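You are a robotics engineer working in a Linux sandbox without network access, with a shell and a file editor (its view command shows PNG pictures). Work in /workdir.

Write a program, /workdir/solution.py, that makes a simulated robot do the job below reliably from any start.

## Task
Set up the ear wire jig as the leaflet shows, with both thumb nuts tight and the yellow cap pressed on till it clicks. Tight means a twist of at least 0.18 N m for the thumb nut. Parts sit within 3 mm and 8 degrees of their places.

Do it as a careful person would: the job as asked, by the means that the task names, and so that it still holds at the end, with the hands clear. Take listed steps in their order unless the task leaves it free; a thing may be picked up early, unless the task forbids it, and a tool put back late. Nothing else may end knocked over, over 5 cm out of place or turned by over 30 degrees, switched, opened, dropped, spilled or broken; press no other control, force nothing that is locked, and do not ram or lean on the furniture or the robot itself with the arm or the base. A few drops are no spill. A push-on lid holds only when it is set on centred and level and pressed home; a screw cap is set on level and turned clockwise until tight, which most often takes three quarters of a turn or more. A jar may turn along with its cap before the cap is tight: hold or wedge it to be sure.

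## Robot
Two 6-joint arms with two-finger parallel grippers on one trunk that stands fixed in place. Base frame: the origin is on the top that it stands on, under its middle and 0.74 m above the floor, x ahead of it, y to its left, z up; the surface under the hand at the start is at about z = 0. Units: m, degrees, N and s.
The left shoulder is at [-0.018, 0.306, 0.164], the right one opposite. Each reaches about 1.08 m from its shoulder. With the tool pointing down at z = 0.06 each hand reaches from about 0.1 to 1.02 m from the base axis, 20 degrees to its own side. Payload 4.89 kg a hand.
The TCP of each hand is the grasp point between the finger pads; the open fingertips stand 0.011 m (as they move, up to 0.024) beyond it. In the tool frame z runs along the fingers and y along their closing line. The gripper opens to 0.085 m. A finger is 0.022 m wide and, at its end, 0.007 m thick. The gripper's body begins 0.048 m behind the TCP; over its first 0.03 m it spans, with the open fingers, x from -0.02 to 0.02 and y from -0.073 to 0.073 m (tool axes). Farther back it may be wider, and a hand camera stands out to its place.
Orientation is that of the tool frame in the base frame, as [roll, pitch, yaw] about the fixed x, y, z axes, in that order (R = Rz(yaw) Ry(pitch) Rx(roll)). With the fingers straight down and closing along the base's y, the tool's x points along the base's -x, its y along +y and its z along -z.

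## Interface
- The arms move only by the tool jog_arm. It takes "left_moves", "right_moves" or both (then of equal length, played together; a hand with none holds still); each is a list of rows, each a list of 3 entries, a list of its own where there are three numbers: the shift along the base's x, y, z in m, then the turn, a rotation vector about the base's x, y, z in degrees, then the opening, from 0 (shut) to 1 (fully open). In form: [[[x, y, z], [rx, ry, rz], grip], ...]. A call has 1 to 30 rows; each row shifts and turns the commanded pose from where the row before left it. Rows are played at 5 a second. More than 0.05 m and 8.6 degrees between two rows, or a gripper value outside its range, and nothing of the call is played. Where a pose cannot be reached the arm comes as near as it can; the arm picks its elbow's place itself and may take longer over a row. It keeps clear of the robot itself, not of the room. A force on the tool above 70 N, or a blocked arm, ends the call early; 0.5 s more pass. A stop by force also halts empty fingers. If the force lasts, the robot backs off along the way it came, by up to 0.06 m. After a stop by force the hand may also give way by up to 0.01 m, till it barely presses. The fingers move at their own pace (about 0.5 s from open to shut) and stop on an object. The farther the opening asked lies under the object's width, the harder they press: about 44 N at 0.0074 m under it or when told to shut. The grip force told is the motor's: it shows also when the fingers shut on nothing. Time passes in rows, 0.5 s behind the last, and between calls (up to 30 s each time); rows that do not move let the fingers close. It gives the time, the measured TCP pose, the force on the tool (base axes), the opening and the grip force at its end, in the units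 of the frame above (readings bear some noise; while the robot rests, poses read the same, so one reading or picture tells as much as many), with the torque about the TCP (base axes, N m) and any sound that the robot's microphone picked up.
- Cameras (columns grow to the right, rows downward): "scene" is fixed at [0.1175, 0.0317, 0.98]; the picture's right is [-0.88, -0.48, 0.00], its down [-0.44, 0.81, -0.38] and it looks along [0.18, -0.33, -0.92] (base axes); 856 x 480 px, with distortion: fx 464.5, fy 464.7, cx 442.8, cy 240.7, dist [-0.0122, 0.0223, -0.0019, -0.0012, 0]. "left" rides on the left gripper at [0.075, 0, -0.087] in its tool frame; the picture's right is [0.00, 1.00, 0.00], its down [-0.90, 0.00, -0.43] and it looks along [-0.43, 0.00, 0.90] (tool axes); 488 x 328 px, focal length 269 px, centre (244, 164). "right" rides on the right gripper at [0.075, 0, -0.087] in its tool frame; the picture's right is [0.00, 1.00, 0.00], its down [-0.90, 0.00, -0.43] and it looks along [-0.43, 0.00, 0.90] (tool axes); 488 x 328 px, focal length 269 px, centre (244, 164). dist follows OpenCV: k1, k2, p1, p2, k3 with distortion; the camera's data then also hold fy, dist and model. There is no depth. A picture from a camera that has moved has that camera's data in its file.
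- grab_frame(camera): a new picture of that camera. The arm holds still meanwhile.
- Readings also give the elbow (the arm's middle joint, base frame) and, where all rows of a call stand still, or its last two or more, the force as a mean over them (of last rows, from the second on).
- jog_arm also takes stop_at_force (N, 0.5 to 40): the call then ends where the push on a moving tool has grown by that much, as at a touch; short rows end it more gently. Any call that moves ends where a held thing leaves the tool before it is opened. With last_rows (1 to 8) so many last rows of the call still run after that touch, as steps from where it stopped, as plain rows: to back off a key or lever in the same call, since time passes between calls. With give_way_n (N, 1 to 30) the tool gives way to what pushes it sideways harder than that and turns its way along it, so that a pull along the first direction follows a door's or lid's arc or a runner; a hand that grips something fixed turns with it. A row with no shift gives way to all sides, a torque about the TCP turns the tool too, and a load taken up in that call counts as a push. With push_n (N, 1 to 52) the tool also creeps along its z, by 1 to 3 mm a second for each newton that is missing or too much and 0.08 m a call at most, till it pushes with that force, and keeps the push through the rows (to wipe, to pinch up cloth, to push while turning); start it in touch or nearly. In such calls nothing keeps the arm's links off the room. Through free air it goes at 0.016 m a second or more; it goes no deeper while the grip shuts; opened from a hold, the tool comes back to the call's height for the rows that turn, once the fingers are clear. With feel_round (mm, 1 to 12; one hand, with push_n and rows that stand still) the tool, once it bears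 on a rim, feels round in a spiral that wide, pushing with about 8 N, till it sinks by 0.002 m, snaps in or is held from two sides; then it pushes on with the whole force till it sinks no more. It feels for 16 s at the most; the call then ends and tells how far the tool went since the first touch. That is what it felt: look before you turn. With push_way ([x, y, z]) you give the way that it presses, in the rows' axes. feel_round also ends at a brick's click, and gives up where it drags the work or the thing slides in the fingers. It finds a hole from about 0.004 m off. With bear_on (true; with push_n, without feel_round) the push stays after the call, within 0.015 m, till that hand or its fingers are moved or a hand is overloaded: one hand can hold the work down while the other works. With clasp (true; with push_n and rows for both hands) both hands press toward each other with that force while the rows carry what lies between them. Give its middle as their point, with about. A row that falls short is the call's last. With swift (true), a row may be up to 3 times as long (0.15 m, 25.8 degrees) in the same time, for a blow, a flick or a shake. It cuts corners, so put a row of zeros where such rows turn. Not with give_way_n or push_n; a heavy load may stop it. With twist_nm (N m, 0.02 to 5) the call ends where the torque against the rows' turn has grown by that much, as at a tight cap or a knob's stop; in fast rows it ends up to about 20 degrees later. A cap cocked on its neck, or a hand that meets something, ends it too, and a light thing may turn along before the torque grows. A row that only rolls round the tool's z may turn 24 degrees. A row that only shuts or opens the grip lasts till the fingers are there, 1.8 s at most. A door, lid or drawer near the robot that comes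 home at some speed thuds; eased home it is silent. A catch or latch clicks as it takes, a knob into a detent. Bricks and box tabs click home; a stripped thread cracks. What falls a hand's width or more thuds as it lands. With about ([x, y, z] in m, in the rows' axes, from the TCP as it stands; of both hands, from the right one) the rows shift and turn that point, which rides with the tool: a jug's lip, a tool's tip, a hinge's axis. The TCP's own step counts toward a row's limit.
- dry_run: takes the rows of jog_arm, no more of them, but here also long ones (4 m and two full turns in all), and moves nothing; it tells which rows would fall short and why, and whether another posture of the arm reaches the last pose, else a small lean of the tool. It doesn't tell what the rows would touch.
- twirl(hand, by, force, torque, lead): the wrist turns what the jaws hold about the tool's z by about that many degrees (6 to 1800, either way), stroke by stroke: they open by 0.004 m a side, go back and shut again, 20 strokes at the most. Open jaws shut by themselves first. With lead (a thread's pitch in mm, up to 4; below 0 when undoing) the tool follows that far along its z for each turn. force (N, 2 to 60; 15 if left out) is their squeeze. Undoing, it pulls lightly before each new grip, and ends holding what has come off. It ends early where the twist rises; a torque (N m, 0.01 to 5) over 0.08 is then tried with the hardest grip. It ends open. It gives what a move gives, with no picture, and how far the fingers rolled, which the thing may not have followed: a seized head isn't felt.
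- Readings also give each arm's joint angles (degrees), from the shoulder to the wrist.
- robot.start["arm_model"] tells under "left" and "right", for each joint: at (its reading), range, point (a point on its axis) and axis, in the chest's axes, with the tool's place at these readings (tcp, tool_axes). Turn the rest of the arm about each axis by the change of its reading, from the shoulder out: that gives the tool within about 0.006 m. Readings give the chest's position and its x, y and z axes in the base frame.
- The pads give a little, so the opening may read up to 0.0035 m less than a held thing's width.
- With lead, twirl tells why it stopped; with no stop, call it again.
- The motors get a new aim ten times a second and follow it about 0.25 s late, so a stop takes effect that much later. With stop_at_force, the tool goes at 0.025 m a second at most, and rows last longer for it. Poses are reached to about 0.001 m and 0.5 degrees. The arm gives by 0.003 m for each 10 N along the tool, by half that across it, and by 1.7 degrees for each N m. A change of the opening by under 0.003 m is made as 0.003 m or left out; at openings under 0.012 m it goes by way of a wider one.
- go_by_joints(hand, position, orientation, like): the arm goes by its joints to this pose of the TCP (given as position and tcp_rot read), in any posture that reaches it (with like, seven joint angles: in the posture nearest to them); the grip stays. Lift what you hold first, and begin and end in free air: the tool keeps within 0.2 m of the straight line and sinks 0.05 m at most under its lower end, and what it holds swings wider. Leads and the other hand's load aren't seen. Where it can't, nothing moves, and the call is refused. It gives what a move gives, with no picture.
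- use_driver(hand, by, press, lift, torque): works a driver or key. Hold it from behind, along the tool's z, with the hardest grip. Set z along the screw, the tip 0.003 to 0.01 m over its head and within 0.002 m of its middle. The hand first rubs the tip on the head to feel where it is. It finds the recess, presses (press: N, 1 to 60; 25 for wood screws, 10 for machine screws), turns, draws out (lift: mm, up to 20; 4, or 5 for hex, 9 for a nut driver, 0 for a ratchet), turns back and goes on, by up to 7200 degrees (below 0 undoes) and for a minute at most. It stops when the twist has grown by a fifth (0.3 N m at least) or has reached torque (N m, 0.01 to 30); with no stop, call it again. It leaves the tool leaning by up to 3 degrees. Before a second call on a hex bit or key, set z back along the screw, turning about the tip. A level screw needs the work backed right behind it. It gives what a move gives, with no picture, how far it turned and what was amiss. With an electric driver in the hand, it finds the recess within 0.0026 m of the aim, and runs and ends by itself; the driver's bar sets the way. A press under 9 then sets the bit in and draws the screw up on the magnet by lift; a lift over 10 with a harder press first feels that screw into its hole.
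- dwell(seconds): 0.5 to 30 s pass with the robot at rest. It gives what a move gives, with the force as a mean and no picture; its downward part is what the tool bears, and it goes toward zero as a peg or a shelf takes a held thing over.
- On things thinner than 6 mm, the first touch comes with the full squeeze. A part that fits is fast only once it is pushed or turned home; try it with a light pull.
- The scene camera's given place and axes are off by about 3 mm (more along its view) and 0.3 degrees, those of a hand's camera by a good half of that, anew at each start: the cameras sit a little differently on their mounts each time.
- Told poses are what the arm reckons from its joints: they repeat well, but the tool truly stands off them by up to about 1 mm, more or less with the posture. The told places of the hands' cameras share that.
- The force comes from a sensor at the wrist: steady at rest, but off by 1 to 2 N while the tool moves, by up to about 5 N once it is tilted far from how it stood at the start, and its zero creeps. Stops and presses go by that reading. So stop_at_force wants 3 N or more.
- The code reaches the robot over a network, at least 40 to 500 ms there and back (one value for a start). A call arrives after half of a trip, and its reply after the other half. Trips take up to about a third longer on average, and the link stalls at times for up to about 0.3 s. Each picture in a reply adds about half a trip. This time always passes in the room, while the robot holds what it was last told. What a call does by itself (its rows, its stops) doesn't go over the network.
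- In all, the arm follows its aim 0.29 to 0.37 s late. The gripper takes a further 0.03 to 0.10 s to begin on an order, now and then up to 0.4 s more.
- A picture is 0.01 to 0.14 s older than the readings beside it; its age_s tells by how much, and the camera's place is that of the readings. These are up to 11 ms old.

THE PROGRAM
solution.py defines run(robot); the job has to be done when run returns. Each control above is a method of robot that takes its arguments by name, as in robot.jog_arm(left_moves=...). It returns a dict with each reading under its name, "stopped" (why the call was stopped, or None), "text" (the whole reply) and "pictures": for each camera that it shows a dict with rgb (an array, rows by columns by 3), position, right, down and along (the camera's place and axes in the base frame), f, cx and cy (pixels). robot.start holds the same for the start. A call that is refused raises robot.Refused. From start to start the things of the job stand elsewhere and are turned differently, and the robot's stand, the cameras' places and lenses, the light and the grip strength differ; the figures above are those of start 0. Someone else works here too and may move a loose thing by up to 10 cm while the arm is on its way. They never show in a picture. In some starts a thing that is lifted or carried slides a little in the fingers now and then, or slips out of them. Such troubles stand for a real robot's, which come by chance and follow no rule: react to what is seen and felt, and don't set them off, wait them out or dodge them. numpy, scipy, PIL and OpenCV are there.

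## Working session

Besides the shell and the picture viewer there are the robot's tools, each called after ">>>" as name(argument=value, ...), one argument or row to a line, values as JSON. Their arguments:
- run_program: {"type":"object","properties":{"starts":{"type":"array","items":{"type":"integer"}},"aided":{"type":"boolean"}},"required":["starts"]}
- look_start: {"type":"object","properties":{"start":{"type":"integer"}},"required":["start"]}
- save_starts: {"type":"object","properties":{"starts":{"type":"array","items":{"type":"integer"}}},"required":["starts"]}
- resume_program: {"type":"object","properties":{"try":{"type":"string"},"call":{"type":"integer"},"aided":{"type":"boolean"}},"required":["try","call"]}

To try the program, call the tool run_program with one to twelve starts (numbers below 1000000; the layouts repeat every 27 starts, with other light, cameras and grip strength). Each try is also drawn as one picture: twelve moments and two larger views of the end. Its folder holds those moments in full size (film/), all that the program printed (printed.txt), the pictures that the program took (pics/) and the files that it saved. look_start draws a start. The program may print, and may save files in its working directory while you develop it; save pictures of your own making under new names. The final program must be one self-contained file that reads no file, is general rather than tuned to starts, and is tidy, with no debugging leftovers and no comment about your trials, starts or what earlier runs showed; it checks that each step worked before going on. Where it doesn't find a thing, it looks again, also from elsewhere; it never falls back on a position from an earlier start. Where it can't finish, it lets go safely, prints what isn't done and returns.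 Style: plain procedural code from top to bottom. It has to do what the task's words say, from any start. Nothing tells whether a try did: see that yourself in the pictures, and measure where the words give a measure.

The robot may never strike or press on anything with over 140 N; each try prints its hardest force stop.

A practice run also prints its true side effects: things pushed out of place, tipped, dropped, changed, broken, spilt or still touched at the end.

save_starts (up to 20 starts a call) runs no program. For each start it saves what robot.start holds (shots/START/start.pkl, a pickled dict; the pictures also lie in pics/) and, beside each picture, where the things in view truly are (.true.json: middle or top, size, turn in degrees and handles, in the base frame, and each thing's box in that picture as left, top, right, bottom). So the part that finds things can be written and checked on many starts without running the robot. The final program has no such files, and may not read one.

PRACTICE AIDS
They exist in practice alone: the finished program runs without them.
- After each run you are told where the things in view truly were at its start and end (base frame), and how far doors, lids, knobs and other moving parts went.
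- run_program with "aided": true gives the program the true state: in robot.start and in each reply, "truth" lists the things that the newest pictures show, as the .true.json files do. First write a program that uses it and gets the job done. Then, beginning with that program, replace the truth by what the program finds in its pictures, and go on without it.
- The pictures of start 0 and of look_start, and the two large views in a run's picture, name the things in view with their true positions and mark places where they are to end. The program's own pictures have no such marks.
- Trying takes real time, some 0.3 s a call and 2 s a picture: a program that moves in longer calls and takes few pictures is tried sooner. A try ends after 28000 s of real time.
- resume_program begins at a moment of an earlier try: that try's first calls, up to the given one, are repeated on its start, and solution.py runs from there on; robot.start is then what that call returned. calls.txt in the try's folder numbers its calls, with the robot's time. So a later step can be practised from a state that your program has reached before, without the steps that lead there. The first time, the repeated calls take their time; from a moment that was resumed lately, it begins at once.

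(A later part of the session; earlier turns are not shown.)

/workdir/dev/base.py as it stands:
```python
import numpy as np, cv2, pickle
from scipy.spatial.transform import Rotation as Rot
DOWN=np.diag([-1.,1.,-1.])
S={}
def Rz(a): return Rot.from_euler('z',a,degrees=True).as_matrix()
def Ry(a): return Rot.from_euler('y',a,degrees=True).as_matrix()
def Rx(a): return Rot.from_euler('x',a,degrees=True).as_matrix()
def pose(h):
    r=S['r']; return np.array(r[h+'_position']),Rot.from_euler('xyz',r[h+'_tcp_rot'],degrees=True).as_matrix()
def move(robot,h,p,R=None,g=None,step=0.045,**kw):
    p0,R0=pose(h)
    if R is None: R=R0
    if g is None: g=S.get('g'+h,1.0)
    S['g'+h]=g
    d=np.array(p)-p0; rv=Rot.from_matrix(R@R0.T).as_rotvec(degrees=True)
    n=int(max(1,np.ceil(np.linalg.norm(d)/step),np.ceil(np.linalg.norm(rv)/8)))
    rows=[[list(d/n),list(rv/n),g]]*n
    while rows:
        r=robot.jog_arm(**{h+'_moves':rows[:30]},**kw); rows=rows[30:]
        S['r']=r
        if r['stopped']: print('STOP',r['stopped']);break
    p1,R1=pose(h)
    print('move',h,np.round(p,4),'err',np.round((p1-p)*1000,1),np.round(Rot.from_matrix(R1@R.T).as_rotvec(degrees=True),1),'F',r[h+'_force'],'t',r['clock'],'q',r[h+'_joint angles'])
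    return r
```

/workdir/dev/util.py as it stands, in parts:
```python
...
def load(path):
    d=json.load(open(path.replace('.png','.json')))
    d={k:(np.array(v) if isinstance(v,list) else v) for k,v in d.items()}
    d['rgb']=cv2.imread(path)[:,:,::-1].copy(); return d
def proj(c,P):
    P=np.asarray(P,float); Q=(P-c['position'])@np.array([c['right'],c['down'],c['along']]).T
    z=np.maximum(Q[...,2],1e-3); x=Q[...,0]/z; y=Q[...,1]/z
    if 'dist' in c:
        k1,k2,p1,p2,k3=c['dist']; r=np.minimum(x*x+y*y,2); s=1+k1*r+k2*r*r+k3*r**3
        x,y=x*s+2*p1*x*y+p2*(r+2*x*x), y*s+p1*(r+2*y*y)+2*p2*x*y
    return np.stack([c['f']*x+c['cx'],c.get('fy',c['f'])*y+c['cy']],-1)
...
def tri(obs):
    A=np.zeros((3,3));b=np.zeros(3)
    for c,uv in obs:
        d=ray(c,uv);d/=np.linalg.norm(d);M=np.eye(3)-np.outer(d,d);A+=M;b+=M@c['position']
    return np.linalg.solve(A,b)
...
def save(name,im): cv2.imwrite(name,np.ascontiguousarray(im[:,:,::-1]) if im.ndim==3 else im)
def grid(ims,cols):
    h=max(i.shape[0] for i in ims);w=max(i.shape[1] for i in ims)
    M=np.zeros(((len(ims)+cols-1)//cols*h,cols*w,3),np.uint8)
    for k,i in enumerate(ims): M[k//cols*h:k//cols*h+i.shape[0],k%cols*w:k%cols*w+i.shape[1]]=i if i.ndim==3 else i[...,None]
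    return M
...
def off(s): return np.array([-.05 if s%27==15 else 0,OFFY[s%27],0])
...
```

View /workdir/dev/m1.png

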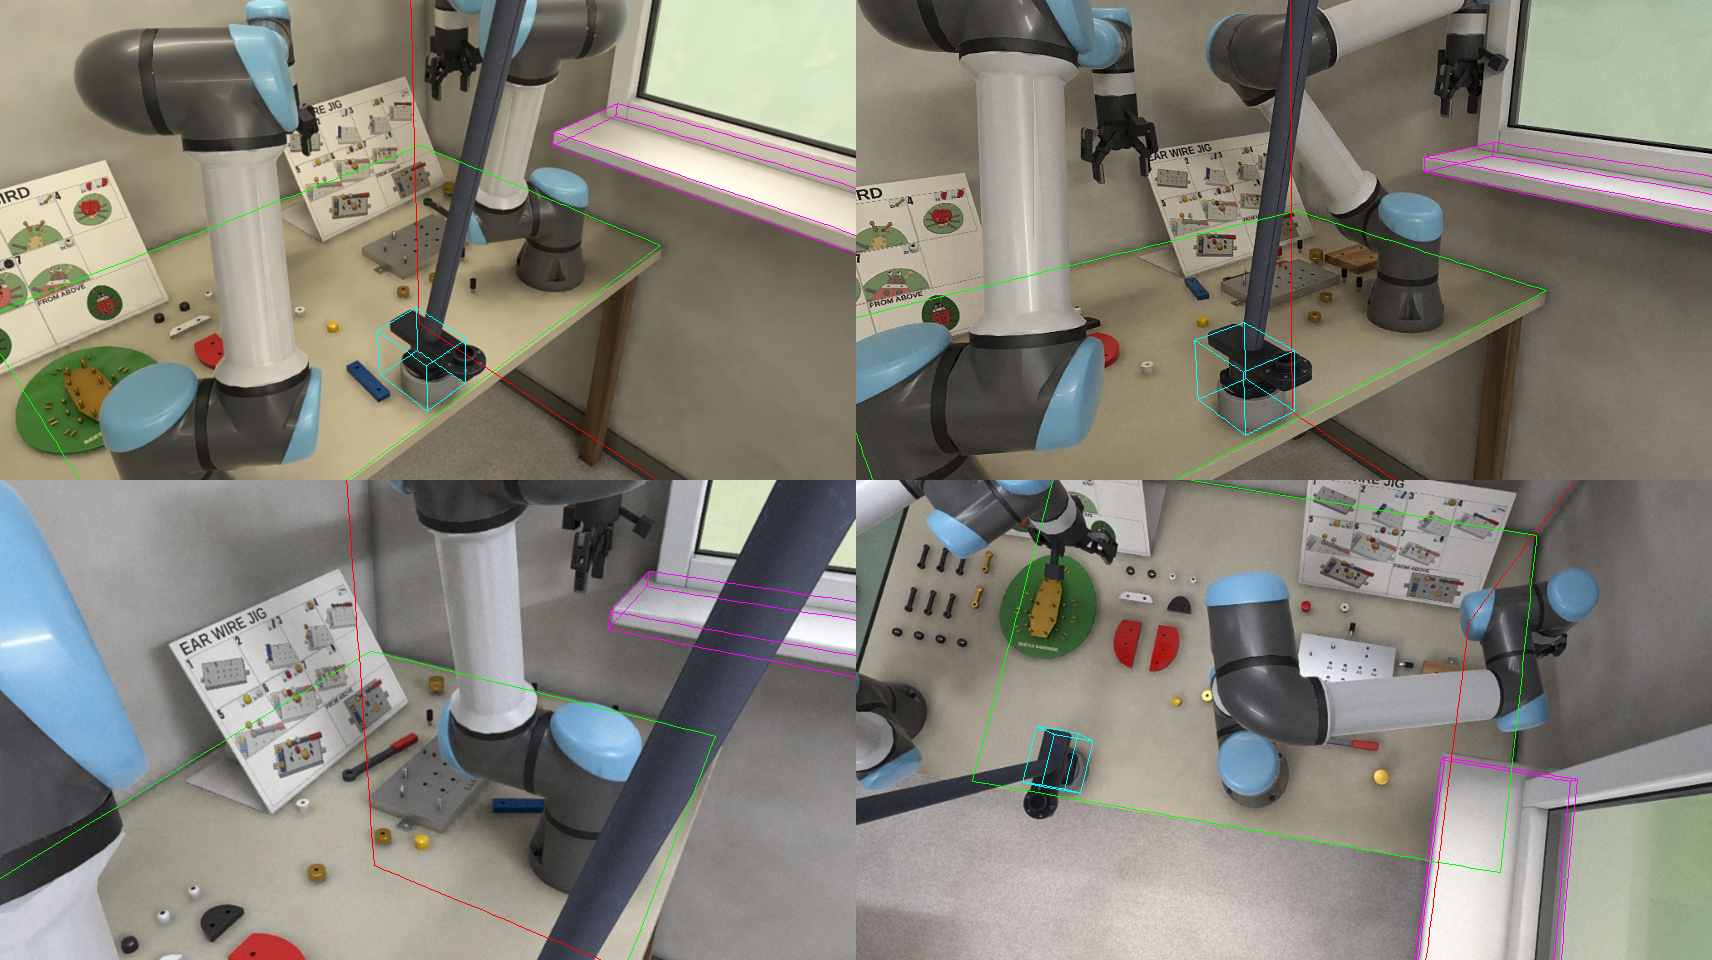

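```bash
cd /workdir
cat dev/base.py > solution.py; cat >> solution.py <<'E'
def look(robot,h,target,dist,yaw,tilt=0):
    R=Rz(yaw)@Ry(-tilt)@DOWN
    along=R@np.array([-0.43,0,0.903])
    p=np.array(target)-along*dist-R@np.array([0.075,0,-0.087])
    move(robot,h,p,R); S['r']=robot.dwell(seconds=0.5); robot.grab_frame(camera=h)
def run(robot):
    S['r']=robot.start
    move(robot,'right',[0.38,-0.2,0.2],DOWN,g=0.3)
    look(robot,'left',[0.36,-0.2,0.25],0.33,-90,55)
    move(robot,'right',[0.38,-0.2,0.2],Rz(90)@DOWN,g=0.3);robot.grab_frame(camera='left');robot.grab_frame(camera='right')
    move(robot,'right',[0.38,-0.2,0.2],DOWN,g=0.0);robot.grab_frame(camera='right')
    move(robot,'right',[0.38,-0.2,0.2],Rz(-90)@DOWN,g=1);robot.grab_frame(camera='left')
    move(robot,'left',[0.4,0.35,0.3],DOWN)
    for i in range(3):
        r=robot.jog_arm(right_moves=[[[0,0,0.02],[0,0,0],1]]*(1 if i else 3)); print(r['clock'],r['right_position'],r['right_tcp_rot'])
    r=robot.dwell(seconds=1); print(r['clock'],r['right_position'],r['right_tcp_rot'])
    for i in range(3):
        r=robot.jog_arm(right_moves=[[[0,0,0.0],[0,0,0],1]]); print(r['clock'],r['right_position'],r['right_tcp_rot'])
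    for i in range(4):
        r=robot.jog_arm(right_moves=[[[0.0003,0,0.0],[0,0,0],1]]); print(r['clock'],r['right_position'],r['right_tcp_rot'])
    S['r']=r
    print(robot.grab_frame(camera='right').keys())
    P=[0.33,-0.34,0.02]
    for yaw in (-150,-90,-45,0,45,90,150): look(robot,'right',P,0.22,yaw)
    look(robot,'right',P,0.22,0)
    look(robot,'right',P,0.18,0)
    look(robot,'right',P,0.30,0)
    look(robot,'right',[0.33,-0.27,0.03],0.2,-90,30)
    look(robot,'right',[0.33,-0.27,0.03],0.18,-90,0)
    look(robot,'right',[0.33,-0.58,0.03],0.22,-90,20)
    look(robot,'right',[0.33,-0.58,0.03],0.22,-150,20)
    look(robot,'right',[0.33,-0.34,0.03],0.25,-90,0)
    for t in [(0.39,-0.18),(0.45,-0.02),(0.17,-0.18),(0.18,-0.08),(0.23,-0.27)]:
        look(robot,'right',[*t,0.008],0.19,-20)
        look(robot,'right',[*t,0.008],0.18,-110)
        if t[0]>0.2: look(robot,'right',[*t,0.008],0.19,-110,35)
    look(robot,'right',[0.44,-0.27,0.008],0.25,0)
    look(robot,'right',[0.44,-0.27,0.008],0.19,0)
    look(robot,'right',[0.46,-0.27,0.008],0.21,0,25)
    look(robot,'right',[0.44,-0.25,0.008],0.21,-70,25)
E
```

```text
(no output)
```

>>> run_program(
  starts=[19],
)

```text
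start 19: the program ran to its end; ended at 165 s after 120 calls; force stops 0; side effects: none; picture: runs/005_start19/film.png
truly, at the start (base frame, m): large former middle [0.32, -0.69, 0.017], turned 116.0 degrees; small former middle [0.235, -0.651, 0.011], turned 106.0 degrees; stop peg middle [0.368, -0.651, 0.017], turned -32.0 degrees; stop peg middle [0.23, -0.267, 0.006], turned 91.0 degrees; stop peg middle [0.195, -0.361, 0.017], turned -95.0 degrees; wire guide middle [0.182, -0.081, 0.006], turned -161.0 degrees; bending lever middle [0.462, -0.274, 0.013], turned -86.0 degrees; nylon roller middle [0.451, -0.021, 0.007], turned 160.0 degrees; thumb nut middle [0.391, -0.18, 0.008], turned 161.0 degrees; thumb nut middle [0.422, -0.112, 0.008], turned -34.0 degrees; pivot cap middle [0.175, -0.178, 0.008], turned 11.0 degrees; ladybird eye middle [0.491, 0.056, 0.007], turned 90.0 degrees; ladybird eye middle [0.491, 0.106, 0.007], turned 90.0 degrees; ladybird head middle [0.427, 0.075, 0.006], turned -90.0 degrees; ladybird spot middle [0.491, 0.158, 0.007], turned 90.0 degrees; leaflet middle [0.613, -0.288, 0.133], turned -93.0 degrees
truly, at the end (base frame, m): large former middle [0.32, -0.69, 0.017], turned 116.0 degrees; small former middle [0.235, -0.651, 0.011], turned 106.0 degrees; stop peg middle [0.368, -0.651, 0.017], turned -32.0 degrees; stop peg middle [0.23, -0.267, 0.006], turned 91.0 degrees; stop peg middle [0.195, -0.361, 0.017], turned -95.0 degrees; wire guide middle [0.182, -0.081, 0.006], turned -161.0 degrees; bending lever middle [0.462, -0.274, 0.013], turned -86.0 degrees; nylon roller middle [0.451, -0.021, 0.007], turned 160.0 degrees; thumb nut middle [0.391, -0.18, 0.008], turned 161.0 degrees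; thumb nut middle [0.422, -0.112, 0.008], turned -34.0 degrees; pivot cap middle [0.175, -0.178, 0.008], turned 11.0 degrees; leaflet middle [0.613, -0.288, 0.133], turned -93.0 degrees; ladybird eye middle [0.491, 0.056, 0.007], turned 90.0 degrees; ladybird head middle [0.427, 0.075, 0.006], turned -90.0 degrees; leaflet middle [0.63, 0.38, 0.133], turned -90.0 degrees; right wing case middle [0.312, 0.087, 0.006], turned -90.0 degrees
 right [ 0.3837 -0.1777  0.0926] err [ 0.2 -0.1 -0.3] [0.3 0.2 0.2] F [-0.3, -0.1, 0.3] t 95.3 q [17.2, -2.3, 0.0, 132.7, 130.3, 89.7, 37.1]
move right [ 0.3908 -0.1777  0.0835] err [0.8 0.  1. ] [-0.1  0.1  0.1] F [0.1, 0.0, 0.0] t 100.1 q [17.1, -0.3, 0.0, 132.3, 131.8, 90.0, 127.0]
move right [ 0.4085 -0.1293  0.0734] err [0.3 0.1 0.6] [-0.2 -0.1  0. ] F [-1.1, -0.5, 1.8] t 103.4 q [33.4, 22.4, 0.0, 104.6, 97.7, 110.2, 148.8]
move right [ 0.4437 -0.0177  0.0926] err [-0.5 -0.2 -0.2] [-0.3 -0.1  0.2] F [0.3, -0.5, 0.4] t 108.1 q [32.5, 17.3, 0.0, 109.6, 126.8, 90.3, 52.4]
move right [ 0.4508 -0.0177  0.0835] err [-0.6 -0.1  0.9] [-0.1 -0.1 -0.4] F [0.1, -0.2, 0.8] t 112.8 q [32.1, 18.5, 0.0, 109.4, 127.9, 90.1, 142.4]
move right [0.4685 0.0307 0.0734] err [-0.8 -0.6  0.1] [ 0.1 -0.1  0.2] F [-1.4, -0.7, 1.4] t 116.2 q [41.4, 41.4, 0.0, 72.5, 82.5, 105.9, 155.9]
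move right [ 0.1637 -0.1777  0.0926] err [-0.9 -0.5 -0.5] [-0.  -0.1  0.1] F [0.7, 0.1, 0.1] t 120.9 q [36.5, -29.9, 0.0, 150.3, 120.5, 90.1, 56.3]
move right [ 0.1708 -0.1777  0.0835] err [-0.1 -0.6  0.7] [-0.  -0.1 -0. ] F [-0.1, 0.3, 0.7] t 125.6 q [35.2, -27.9, 0.0, 150.9, 123.0, 90.1, 145.2]
move right [ 0.1737 -0.0777  0.0926] err [-0.8  0.2  0.1] [ 0.1  0.1 -0.1] F [0.4, -0.4, 0.3] t 130.3 q [49.9, -9.2, 0.0, 138.7, 129.4, 89.9, 69.9]
move right [ 0.1808 -0.0777  0.0835] err [ 0.5  0.7 -0.4] [ 0.2  0.2 -0.1] F [0.2, 0.0, 0.2] t 135.0 q [48.7, -7.5, 0.0, 139.1, 131.6, 89.8, 158.8]
move right [ 0.2237 -0.2677  0.0926] err [-0.2 -0.9 -0.1] [ 0.2 -0.3  0.1] F [0.1, 0.4, -0.1] t 140.0 q [5.6, -43.0, 0.0, 154.1, 111.4, 89.8, 25.5]
move right [ 0.2308 -0.2677  0.0835] err [-0.   1.1  0.6] [-0.  -0.  -0.3] F [0.8, 0.1, 0.5] t 144.7 q [6.2, -39.1, 0.0, 154.4, 115.3, 90.0, 116.5]
move right [ 0.2485 -0.2193  0.0734] err [-0.3  0.3 -0.2] [ 0.2  0.2 -0.1] F [-0.6, -0.6, 1.8] t 148.0 q [35.2, 1.4, 0.0, 131.6, 103.1, 108.9, 150.2]
move right [ 0.4075 -0.27    0.1468] err [-0.1 -0.4 -0.6] [ 0.2 -0.4  0.1] F [0.4, 0.2, 0.7] t 153.3 q [2.4, -12.3, 0.0, 131.6, 119.7, 89.8, 2.3]
move right [ 0.4333 -0.27    0.0926] err [-0.6 -0.6 -0.3] [ 0.   0.4 -0. ] F [0.4, 0.1, 0.4] t 156.1 q [2.4, -2.5, 0.0, 132.8, 129.9, 90.0, 2.4]
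move right [ 0.4028 -0.27    0.0945] err [0.3 0.3 0.9] [-0.  -0.2  0. ] F [1.0, -1.0, -0.9] t 159.3 q [3.8, -11.1, 0.0, 153.2, 167.3, 91.6, 3.4]
move right [ 0.4204 -0.1962  0.0945] err [-0.   0.3 -0.4] [ 0.2  0.1 -0. ] F [0.2, -1.1, 0.8] t 163.4 q [27.4, 6.6, 0.0, 126.2, 129.4, 114.6, 98.1]
```

```bash
cd /workdir/dev; sed -n 7,34p ../runs/005_start19/printed.txt | cut -c1-130; ls ../runs/005_start19/pics/*.png | sed 's/.*\///' | tr '\n' ' '; python3 -c "
from util import *
fs=sorted(glob.glob('../runs/005_start19/pics/*.png'))[3:]
ims=[]
for f in fs:
    im=load(f)['rgb'][::-1,::-1].copy(); cv2.putText(im,os.path.basename(f),(3,15),0,0.6,(255,255,0),1); ims.append(im)
save('m1.png',grid(ims[:20],4));save('m2.png',grid(ims[20:],4))
"
```

```text
23.9 [0.3803, -0.2003, 0.2602] [-179.8, 0.2, 90.0]
25.0 [0.3801, -0.2004, 0.2805] [-179.8, 0.2, 90.0]
26.0 [0.38, -0.2003, 0.2993] [-179.7, 0.2, 90.0]
27.7 [0.3802, -0.2003, 0.2993] [-179.7, 0.2, 90.0]
28.7 [0.3802, -0.2003, 0.2993] [-179.7, 0.2, 90.0]
29.8 [0.3802, -0.2003, 0.2993] [-179.7, 0.2, 90.0]
30.8 [0.3802, -0.2003, 0.2993] [-179.7, 0.2, 90.0]
31.9 [0.3802, -0.2003, 0.2993] [-179.7, 0.2, 90.0]
33.1 [0.3811, -0.2008, 0.3003] [-179.7, 0.2, 90.0]
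34.1 [0.381, -0.2007, 0.3004] [-179.7, 0.2, 90.0]
35.2 [0.381, -0.2007, 0.3004] [-179.7, 0.2, 90.0]
dict_keys(['stopped', 'text', 'taken', 'pictures'])
move right [ 0.347  -0.3302  0.1317] err [ 0.  -0.1 -0.8] [-0.3  0.1 -0.1] F [-0.4, 0.2, 0.6] t 37.9 q [-8.8, -25.1, 0.0, 141.7, 1
move right [ 0.33   -0.3204  0.1317] err [ 0.3 -0.5  0.5] [-0.  -0.  -0.1] F [0.5, -0.2, 0.1] t 41.9 q [-7.6, -28.2, 0.0, 143.0, 1
move right [ 0.3161 -0.3261  0.1317] err [-0.2  0.1  0.1] [-0.1 -0.   0.2] F [0.4, 0.5, 0.3] t 45.4 q [-9.2, -31.8, 0.0, 144.5, 11
move right [ 0.3104 -0.34    0.1317] err [ 0.5  0.2 -0.1] [ 0.1 -0.1 -0.1] F [0.3, 0.6, 0.0] t 49.1 q [-12.9, -34.2, 0.0, 145.4, 1
move right [ 0.3161 -0.3539  0.1317] err [ 0.1 -0.2  0.1] [0.1 0.1 0. ] F [0.0, 0.0, 0.3] t 52.6 q [-16.1, -33.8, 0.0, 145.2, 111.
move right [ 0.33   -0.3596  0.1317] err [-0.1  0.4  0.3] [-0.3 -0.   0.1] F [-0.3, 0.4, 0.1] t 56.1 q [-16.0, -30.8, 0.0, 144.1, 
move right [ 0.347  -0.3498  0.1317] err [-0.4 -0.3 -0.1] [-0.2  0.1  0.3] F [0.1, 0.4, 0.1] t 60.0 q [-13.1, -26.5, 0.0, 142.3, 1
move right [ 0.3104 -0.34    0.1317] err [ 0.3 -0.2 -0.8] [-0.3 -0.3 -0. ] F [0.4, 0.5, 0.2] t 66.2 q [-12.8, -34.4, 0.0, 145.7, 1
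move right [ 0.3276 -0.34    0.0955] err [-0.7  0.1  0.6] [ 0.   0.3 -0.4] F [0.1, 0.0, 0.4] t 68.7 q [-12.0, -26.2, 0.0, 148.0, 1
move right [ 0.276  -0.34    0.2039] err [-0.2  0.  -0.3] [ 0.  -0.1  0.1] F [0.0, -0.4, 0.3] t 71.8 q [-15.3, -45.9, 0.0, 138.0, 
move right [ 0.33   -0.2137  0.1056] err [-0.1 -0.6 -0.6] [-0.4 -0.   0.2] F [-0.6, -0.8, 1.3] t 76.6 q [32.2, 0.3, 0.0, 128.5, 11
move right [ 0.33   -0.2676  0.1055] err [0.9 0.3 0.1] [0.6 0.2 0. ] F [-0.3, 0.3, 0.0] t 79.7 q [3.4, -20.4, 0.0, 143.6, 123.1, 8
move right [ 0.33   -0.5234  0.1282] err [-0.7  0.2  0.4] [0.3 0.  0.2] F [-0.6, 0.1, 0.8] t 83.2 q [-34.4, -27.9, 0.0, 149.1, 132
move right [ 0.379  -0.5517  0.1282] err [-0.1 -0.8 -0. ] [-0.3 -0.1 -0.3] F [-0.6, 0.1, 1.3] t 87.3 q [-32.6, -6.6, 0.0, 129.7, 1
move right [ 0.33   -0.3075  0.1688] err [-0.2  0.2  0.4] [-0.3  0.2  0.1] F [0.5, -0.3, 0.7] t 91.2 q [-4.3, -29.8, 0.0, 137.8, 1
move right [ 0.3837 -0.1777  0.0926] err [ 0.2 -0.1 -0.3] [0.3 0.2 0.2] F [-0.3, -0.1, 0.3] t 95.3 q [17.2, -2.3, 0.0, 132.7, 130.
000_left.png 000_right.png 000_scene.png 005_left.png 007_left.png 008_right.png 011_right.png 014_left.png 030_right.png 033_right.png 037_right.png 040_right.png 044_right.png 047_right.png 051_right.png 055_right.png 059_right.png 062_right.png 066_right.png 069_right.png 073_right.png 076_right.png 080_right.png 084_right.png 087_right.png 091_right.png 094_right.png 098_right.png 102_right.png 105_right.png 109_right.png 112_right.png 116_right.png 119_right.png 123_right.png 126_right.png 130_right.png 133_right.png 137_right.png 140_right.png 144_right.png 
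```

View /workdir/dev/m1.png

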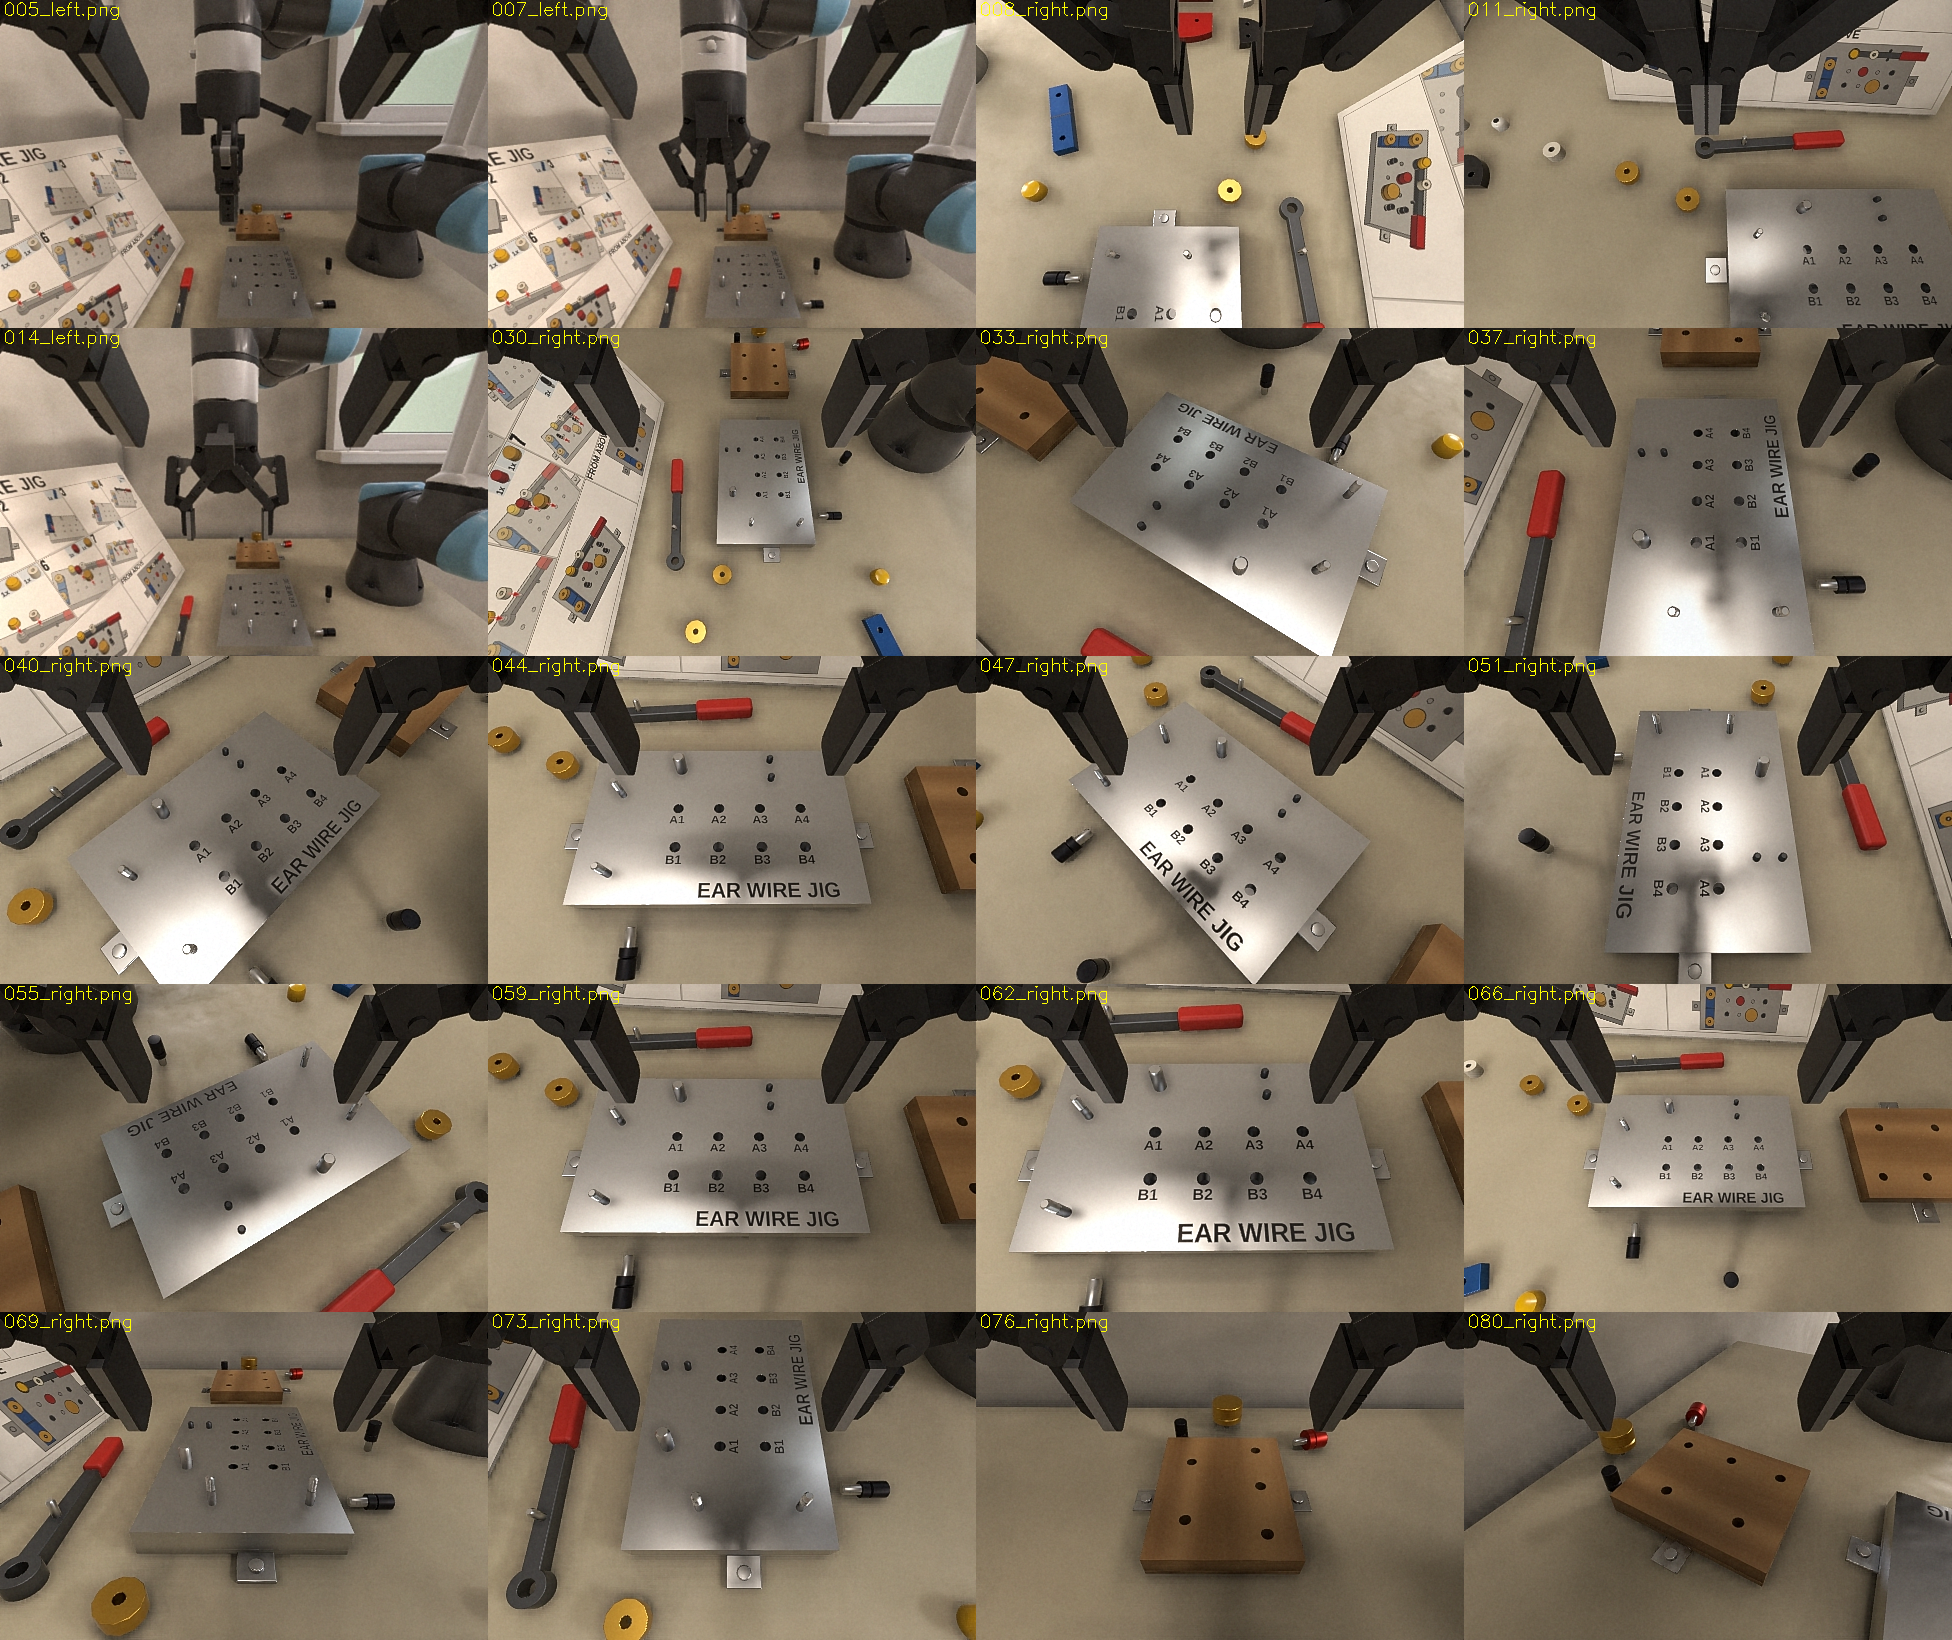

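View /workdir/dev/m2.png

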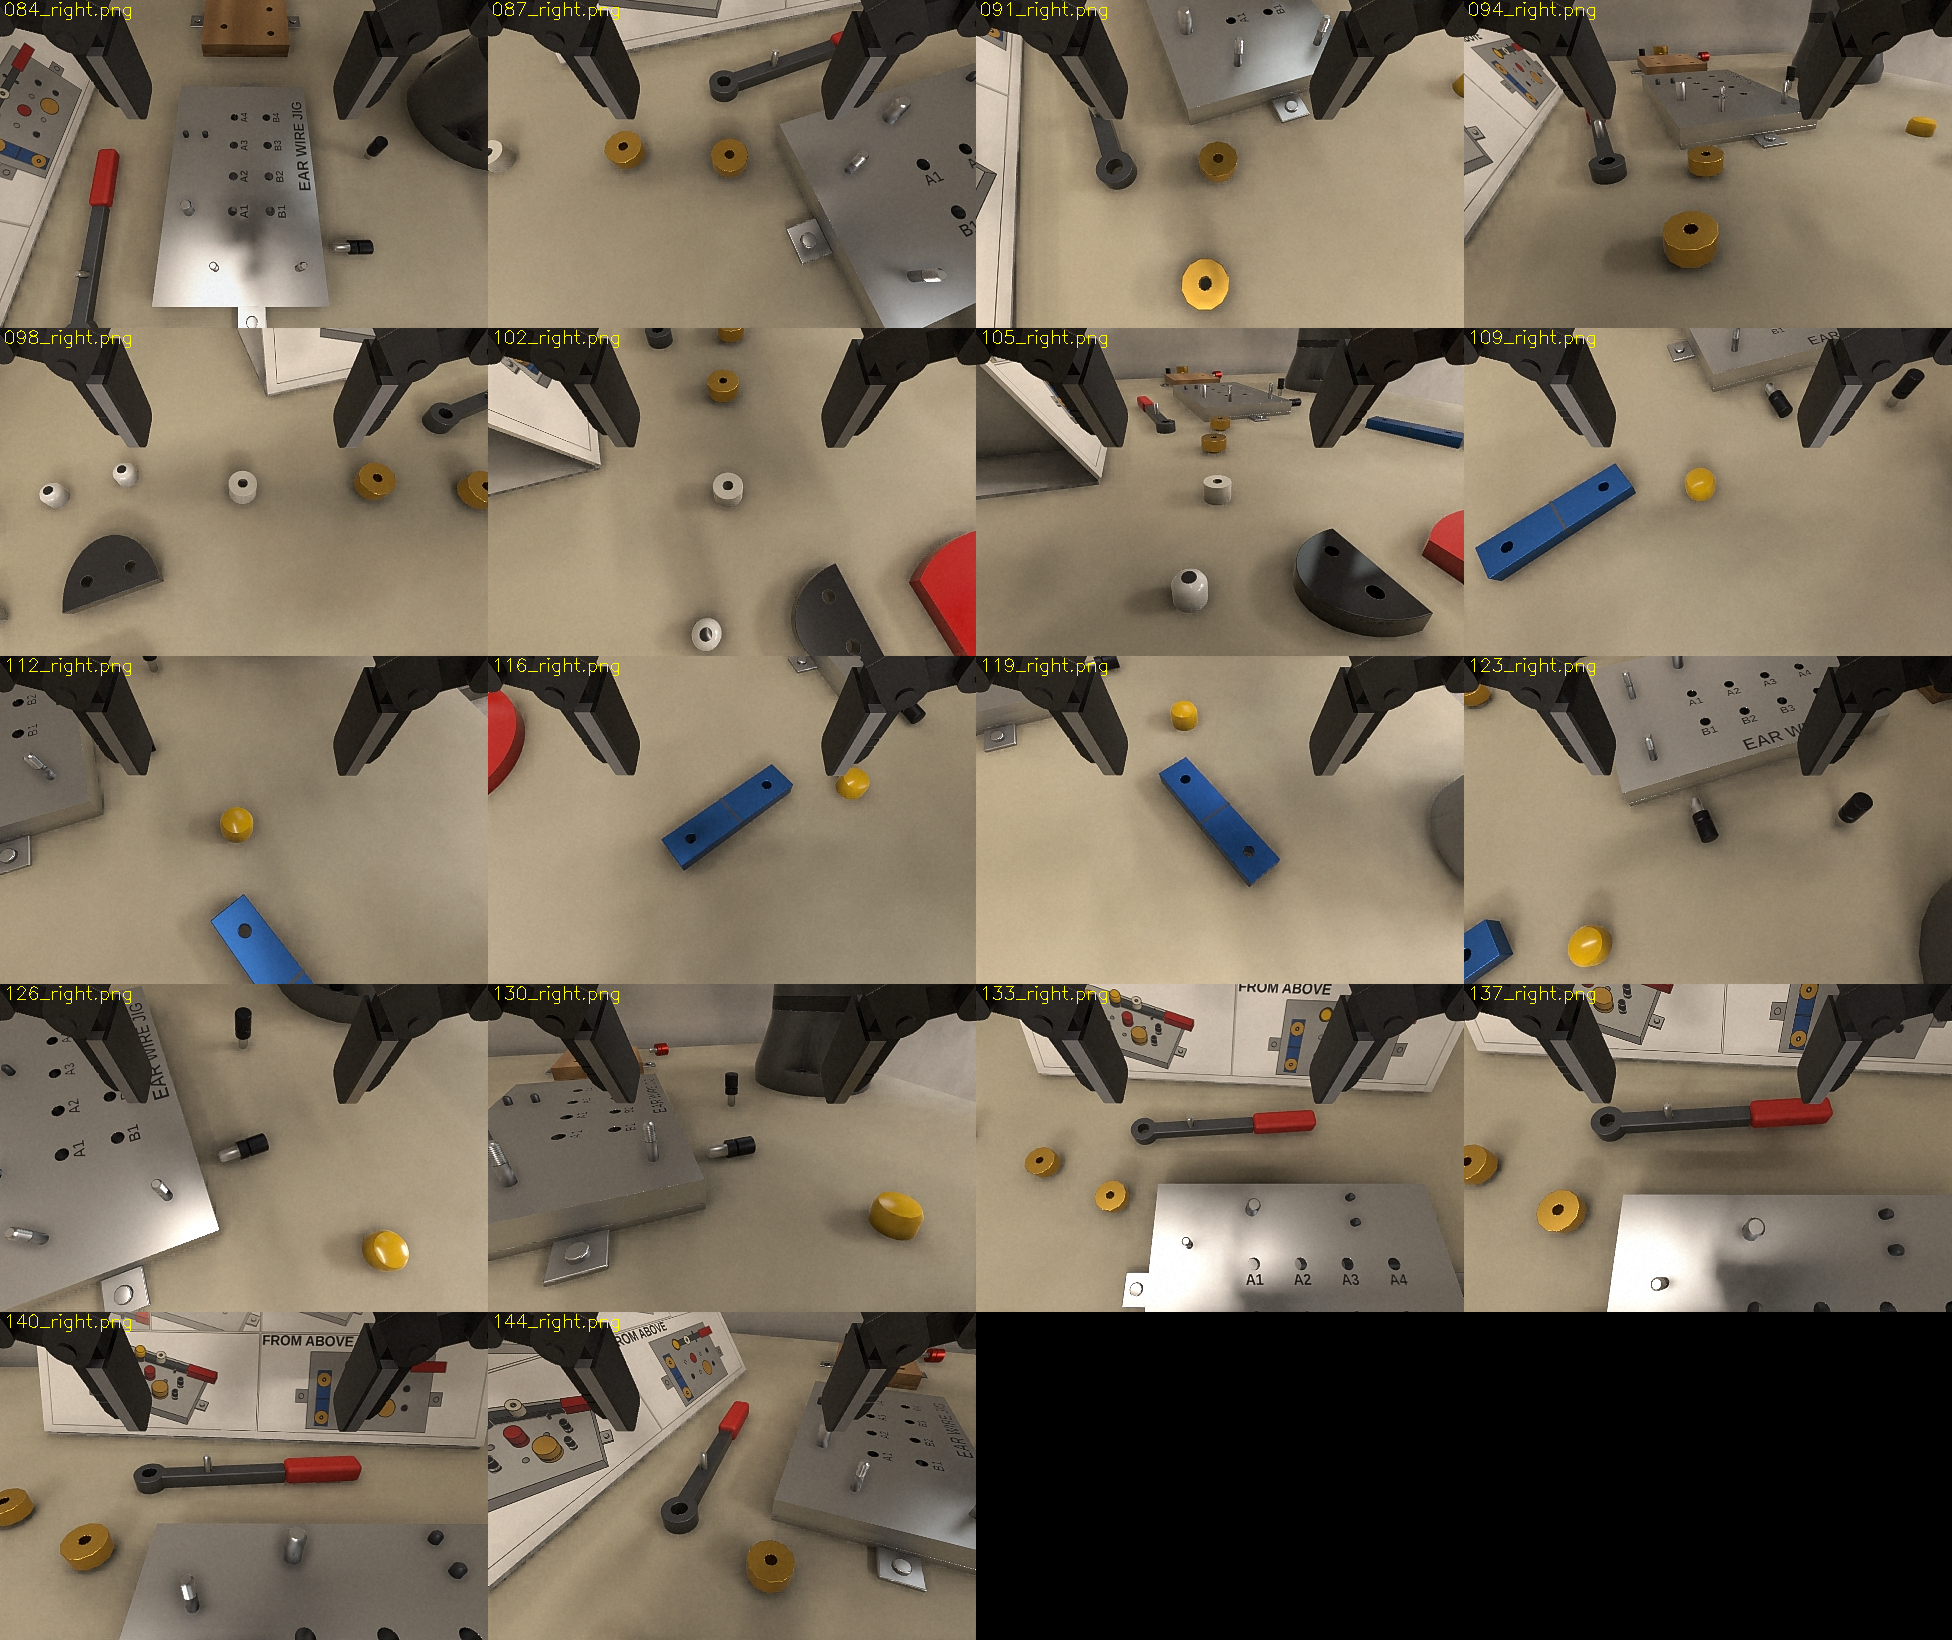

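```bash
cd /workdir/dev; cat > meas1.py <<'E'
from util import *
from scipy.optimize import least_squares
from scipy.spatial.transform import Rotation as Rot
D='../runs/005_start19/pics/'
def C(n): return load(D+n+'_right.png')
def mpx(col,row,x,y): return (487-(x-488*col)+0.5,327-(y-328*row)+0.5)
V={'033':(2,1),'037':(3,1),'040':(0,2),'044':(1,2),'047':(2,2),'051':(3,2),'055':(0,3),'062':(2,3),'069':(0,4)}
def T(**k): return tri([(C(n[1:]),mpx(*V[n[1:]],*v)) for n,v in k.items()]).round(4)
print('A1',T(v033=(1262,523),v037=(1696,542),v044=(678,808),v051=(1717,772),v055=(294,1130)))
print('B4',T(v033=(1178,439),v037=(1735,433),v044=(805,847),v051=(1672,888),v055=(166,1153)))
print('c near left',T(v033=(1387,493),v044=(563,904),v051=(1640,712),v062=(1009,1251),v069=(354,1533)))
print('c far right',T(v033=(1071,501),v047=(1370,843),v051=(1811,951),v055=(163,1298)))
print('pivot top',T(v033=(1239,566),v037=(1638,535),v044=(679,759),v051=(1762,759),v055=(328,1159),v062=(1156,1070)))
print('stud far',T(v033=(1325,565),v037=(1671,611),v044=(614,785),v051=(1730,716),v062=(1076,1101)))
print('stud near',T(v033=(1356,484),v037=(1784,611),v044=(594,866),v051=(1655,716),v062=(1046,1204)))
E
python3 meas1.py
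```

```text
A1 [ 0.3388 -0.2974  0.0243]
B4 [ 0.3054 -0.397   0.0234]
c near left [ 0.2638 -0.2212  0.0212]
c far right [ 0.3971 -0.4382  0.0223]
pivot top [ 0.3768 -0.2969  0.0405]
stud far [ 0.3511 -0.2492  0.042 ]
stud near [ 0.285  -0.2498  0.0437]
```

```bash
cd /workdir/dev; cat > edge.py <<'E'
from util import *
from scipy.optimize import least_squares
from scipy.spatial.transform import Rotation as Rot
def corr(c,m):
    A=np.array([c['right'],c['down'],c['along']]).T
    B=A@Rot.from_rotvec(m[3:]).as_matrix()
    return dict(c,position=c['position']+A@m[:3],right=B[:,0],down=B[:,1],along=B[:,2])
def circle(x,y,z,r,n=16):
    a=np.arange(n)*2*np.pi/n
    return np.c_[x+r*np.cos(a),y+r*np.sin(a),z+0*a],np.c_[-np.sin(a),np.cos(a),0*a]
def line(a,b,n):
    a=np.array(a,float);b=np.array(b,float)
    return a+(b-a)*((np.arange(n)+.5)/n)[:,None],np.tile((b-a)/np.linalg.norm(b-a),(n,1))
def cat(l): return np.vstack([a for a,b in l]),np.vstack([b for a,b in l])
def hits(c,P,T,reach):
    if 'img' not in c: c['img']=cv2.GaussianBlur(c['rgb'].astype(np.float32),(0,0),0.6)
    uv=proj(c,P);t=proj(c,P+1e-4*T)-uv;t/=np.linalg.norm(t,axis=1)[:,None]+1e-12;n=np.c_[t[:,1],-t[:,0]]
    s=np.arange(-reach-1,reach+1.01,0.5)
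    q=(uv[:,None]+s[None,:,None]*n[:,None]-0.5).astype(np.float32)
    pr=cv2.remap(c['img'],q[...,0],q[...,1],cv2.INTER_CUBIC)
    g=np.linalg.norm(pr[:,2:]-pr[:,:-2],axis=2)
    pk=(g[:,1:-1]>g[:,:-2])&(g[:,1:-1]>=g[:,2:])
    sc=g[:,1:-1]*pk*np.exp(-0.5*(s[2:-2]/reach*1.3)**2)
    k=sc.argmax(1);i=np.arange(len(k));a,b,d=g[i,k],g[i,k+1],g[i,k+2]
    o=s[2:-2][k]+0.25*(a-d)/np.minimum(a-2*b+d,-1e-6)
    fing=(uv[:,1]>200)&(np.abs(uv[:,0]-244)>85)
    ok=(sc[i,k]>5)&(uv[:,0]>reach+2)&(uv[:,0]<486-reach)&(uv[:,1]>reach+2)&(uv[:,1]<326-reach)&~fing
    return uv+np.where(ok,o,0)[:,None]*n,n,ok
def draw(c,P,box=None,k=3):
    uv=proj(c,P)
    if box is None: box=np.r_[np.maximum(uv.min(0)-8,0),np.minimum(uv.max(0)+8,[488,328])].astype(int)
    im=cv2.resize(c['rgb'][box[1]:box[3],box[0]:box[2]],None,fx=k,fy=k,interpolation=cv2.INTER_CUBIC)
    for p in (uv-box[:2])*k: cv2.circle(im,(int(p[0]),int(p[1])),1,(0,255,0),-1)
    return im[::-1,::-1]
E
cat > meas2.py <<'E'
from edge import *
D='../runs/005_start19/pics/'
cs=[load(D+n+'_right.png') for n in '033 037 040 044 047 051 055 059 062 066 069 073 084 133 137 126'.split()]
def model(x):
    cx,cy,z,yaw,a,b,ax,ay,px,py,r=x[6:17]
    l=[line([-a,-b,0],[a,-b,0],20),line([a,-b,0],[a,b,0],30),line([a,b,0],[-a,b,0],20),line([-a,b,0],[-a,-b,0],30)]
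    l+=[circle(ax-i*px,ay-j*py,0,r) for i in range(2) for j in range(4)]
    P,T=cat(l);R=Rot.from_rotvec([x[17],x[18],yaw]).as_matrix()
    return P@R.T+[cx,cy,z],T@R.T
x=np.r_[np.zeros(6),0.33,-0.33,0.022,0,0.068,0.109,0.009,0.033,0.034,0.034,0.004,0,0,0]
for reach in (6,5,4,3,2,2,2):
    cam=lambda c,x: dict(corr(c,x[:6]),f=c['f']*(1+x[19]))
    H=[hits(cam(c,x),*model(x),reach) for c in cs]
    def res(x):
        P=model(x)[0]
        return np.concatenate([((proj(cam(c,x),P)-h[0])*h[1]).sum(1)[h[2]] for c,h in zip(cs,H)])
    x=least_squares(res,x,loss='soft_l1',f_scale=0.3,x_scale=1e-3).x
    print(np.median(np.abs(res(x))).round(3),np.round(x*1000,2).tolist())
np.save('cal19.npy',x)
for c,h in zip(cs,H):
    P=model(x)[0]
    f=lambda d:((proj(cam(c,x),P+d)-h[0])*h[1]).sum(1)[h[2]]
    s=least_squares(f,np.zeros(3),loss='soft_l1',f_scale=0.3,x_scale=1e-3);print((s.x*1000).round(2),np.median(np.abs(s.fun)).round(2),end='; ')
E
python3 meas2.py
```

```text
0.323 [-1.71, -1.67, -0.96, 0.55, -2.59, -1.93, 330.96, -329.98, 19.63, 0.62, 68.98, 110.01, 7.8, 34.07, 33.99, 34.05, 3.68, 1.15, -2.91, -0.38]
0.146 [-1.83, -1.75, -0.79, 0.71, -2.29, -2.09, 330.93, -329.96, 19.64, 1.18, 69.05, 110.12, 8.05, 34.04, 34.02, 34.03, 4.18, 0.12, -2.49, -2.44]
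0.131 [-1.82, -1.75, -0.96, 0.69, -2.32, -2.08, 330.92, -329.95, 19.64, 1.05, 69.07, 110.13, 8.06, 34.03, 34.03, 34.02, 4.19, -0.05, -2.11, -1.67]
0.131 [-1.82, -1.75, -1.0, 0.69, -2.31, -2.07, 330.92, -329.95, 19.64, 1.02, 69.07, 110.12, 8.06, 34.03, 34.02, 34.02, 4.19, -0.12, -2.01, -1.45]
0.128 [-1.82, -1.77, -0.94, 0.67, -2.34, -2.04, 330.92, -329.96, 19.6, 1.0, 69.08, 110.12, 8.06, 34.03, 34.03, 34.02, 4.19, -0.01, -1.89, -1.61]
0.129 [-1.82, -1.77, -0.96, 0.68, -2.34, -2.05, 330.92, -329.96, 19.61, 1.0, 69.08, 110.12, 8.06, 34.03, 34.03, 34.02, 4.19, -0.05, -1.89, -1.6]
0.13 [-1.81, -1.77, -0.95, 0.68, -2.36, -2.05, 330.92, -329.95, 19.61, 1.0, 69.08, 110.12, 8.06, 34.03, 34.03, 34.02, 4.19, -0.03, -1.88, -1.64]
[ 0.07  0.31 -0.15] 0.1; [-0.03 -0.04  0.06] 0.12; [ 0.02 -0.06  0.21] 0.09; [ 0.02 -0.02  0.02] 0.08; [0.07 0.05 0.09] 0.08; [-0.13 -0.06  0.01] 0.12; [-0.11 -0.11 -0.04] 0.09; [-0.11  0.08  0.09] 0.08; [ 0.07 -0.01 -0.2 ] 0.08; [ 0.19 -0.11 -0.02] 0.12; [-0.09 -0.23 -0.14] 0.16; [-0.05 -0.01 -0.04] 0.08; [0.2  0.01 0.03] 0.1; [-0.12 -0.09 -0.05] 0.12; [ 0.03 -0.09 -0.24] 0.13; [-0.18  0.22  0.31] 0.09; 
```

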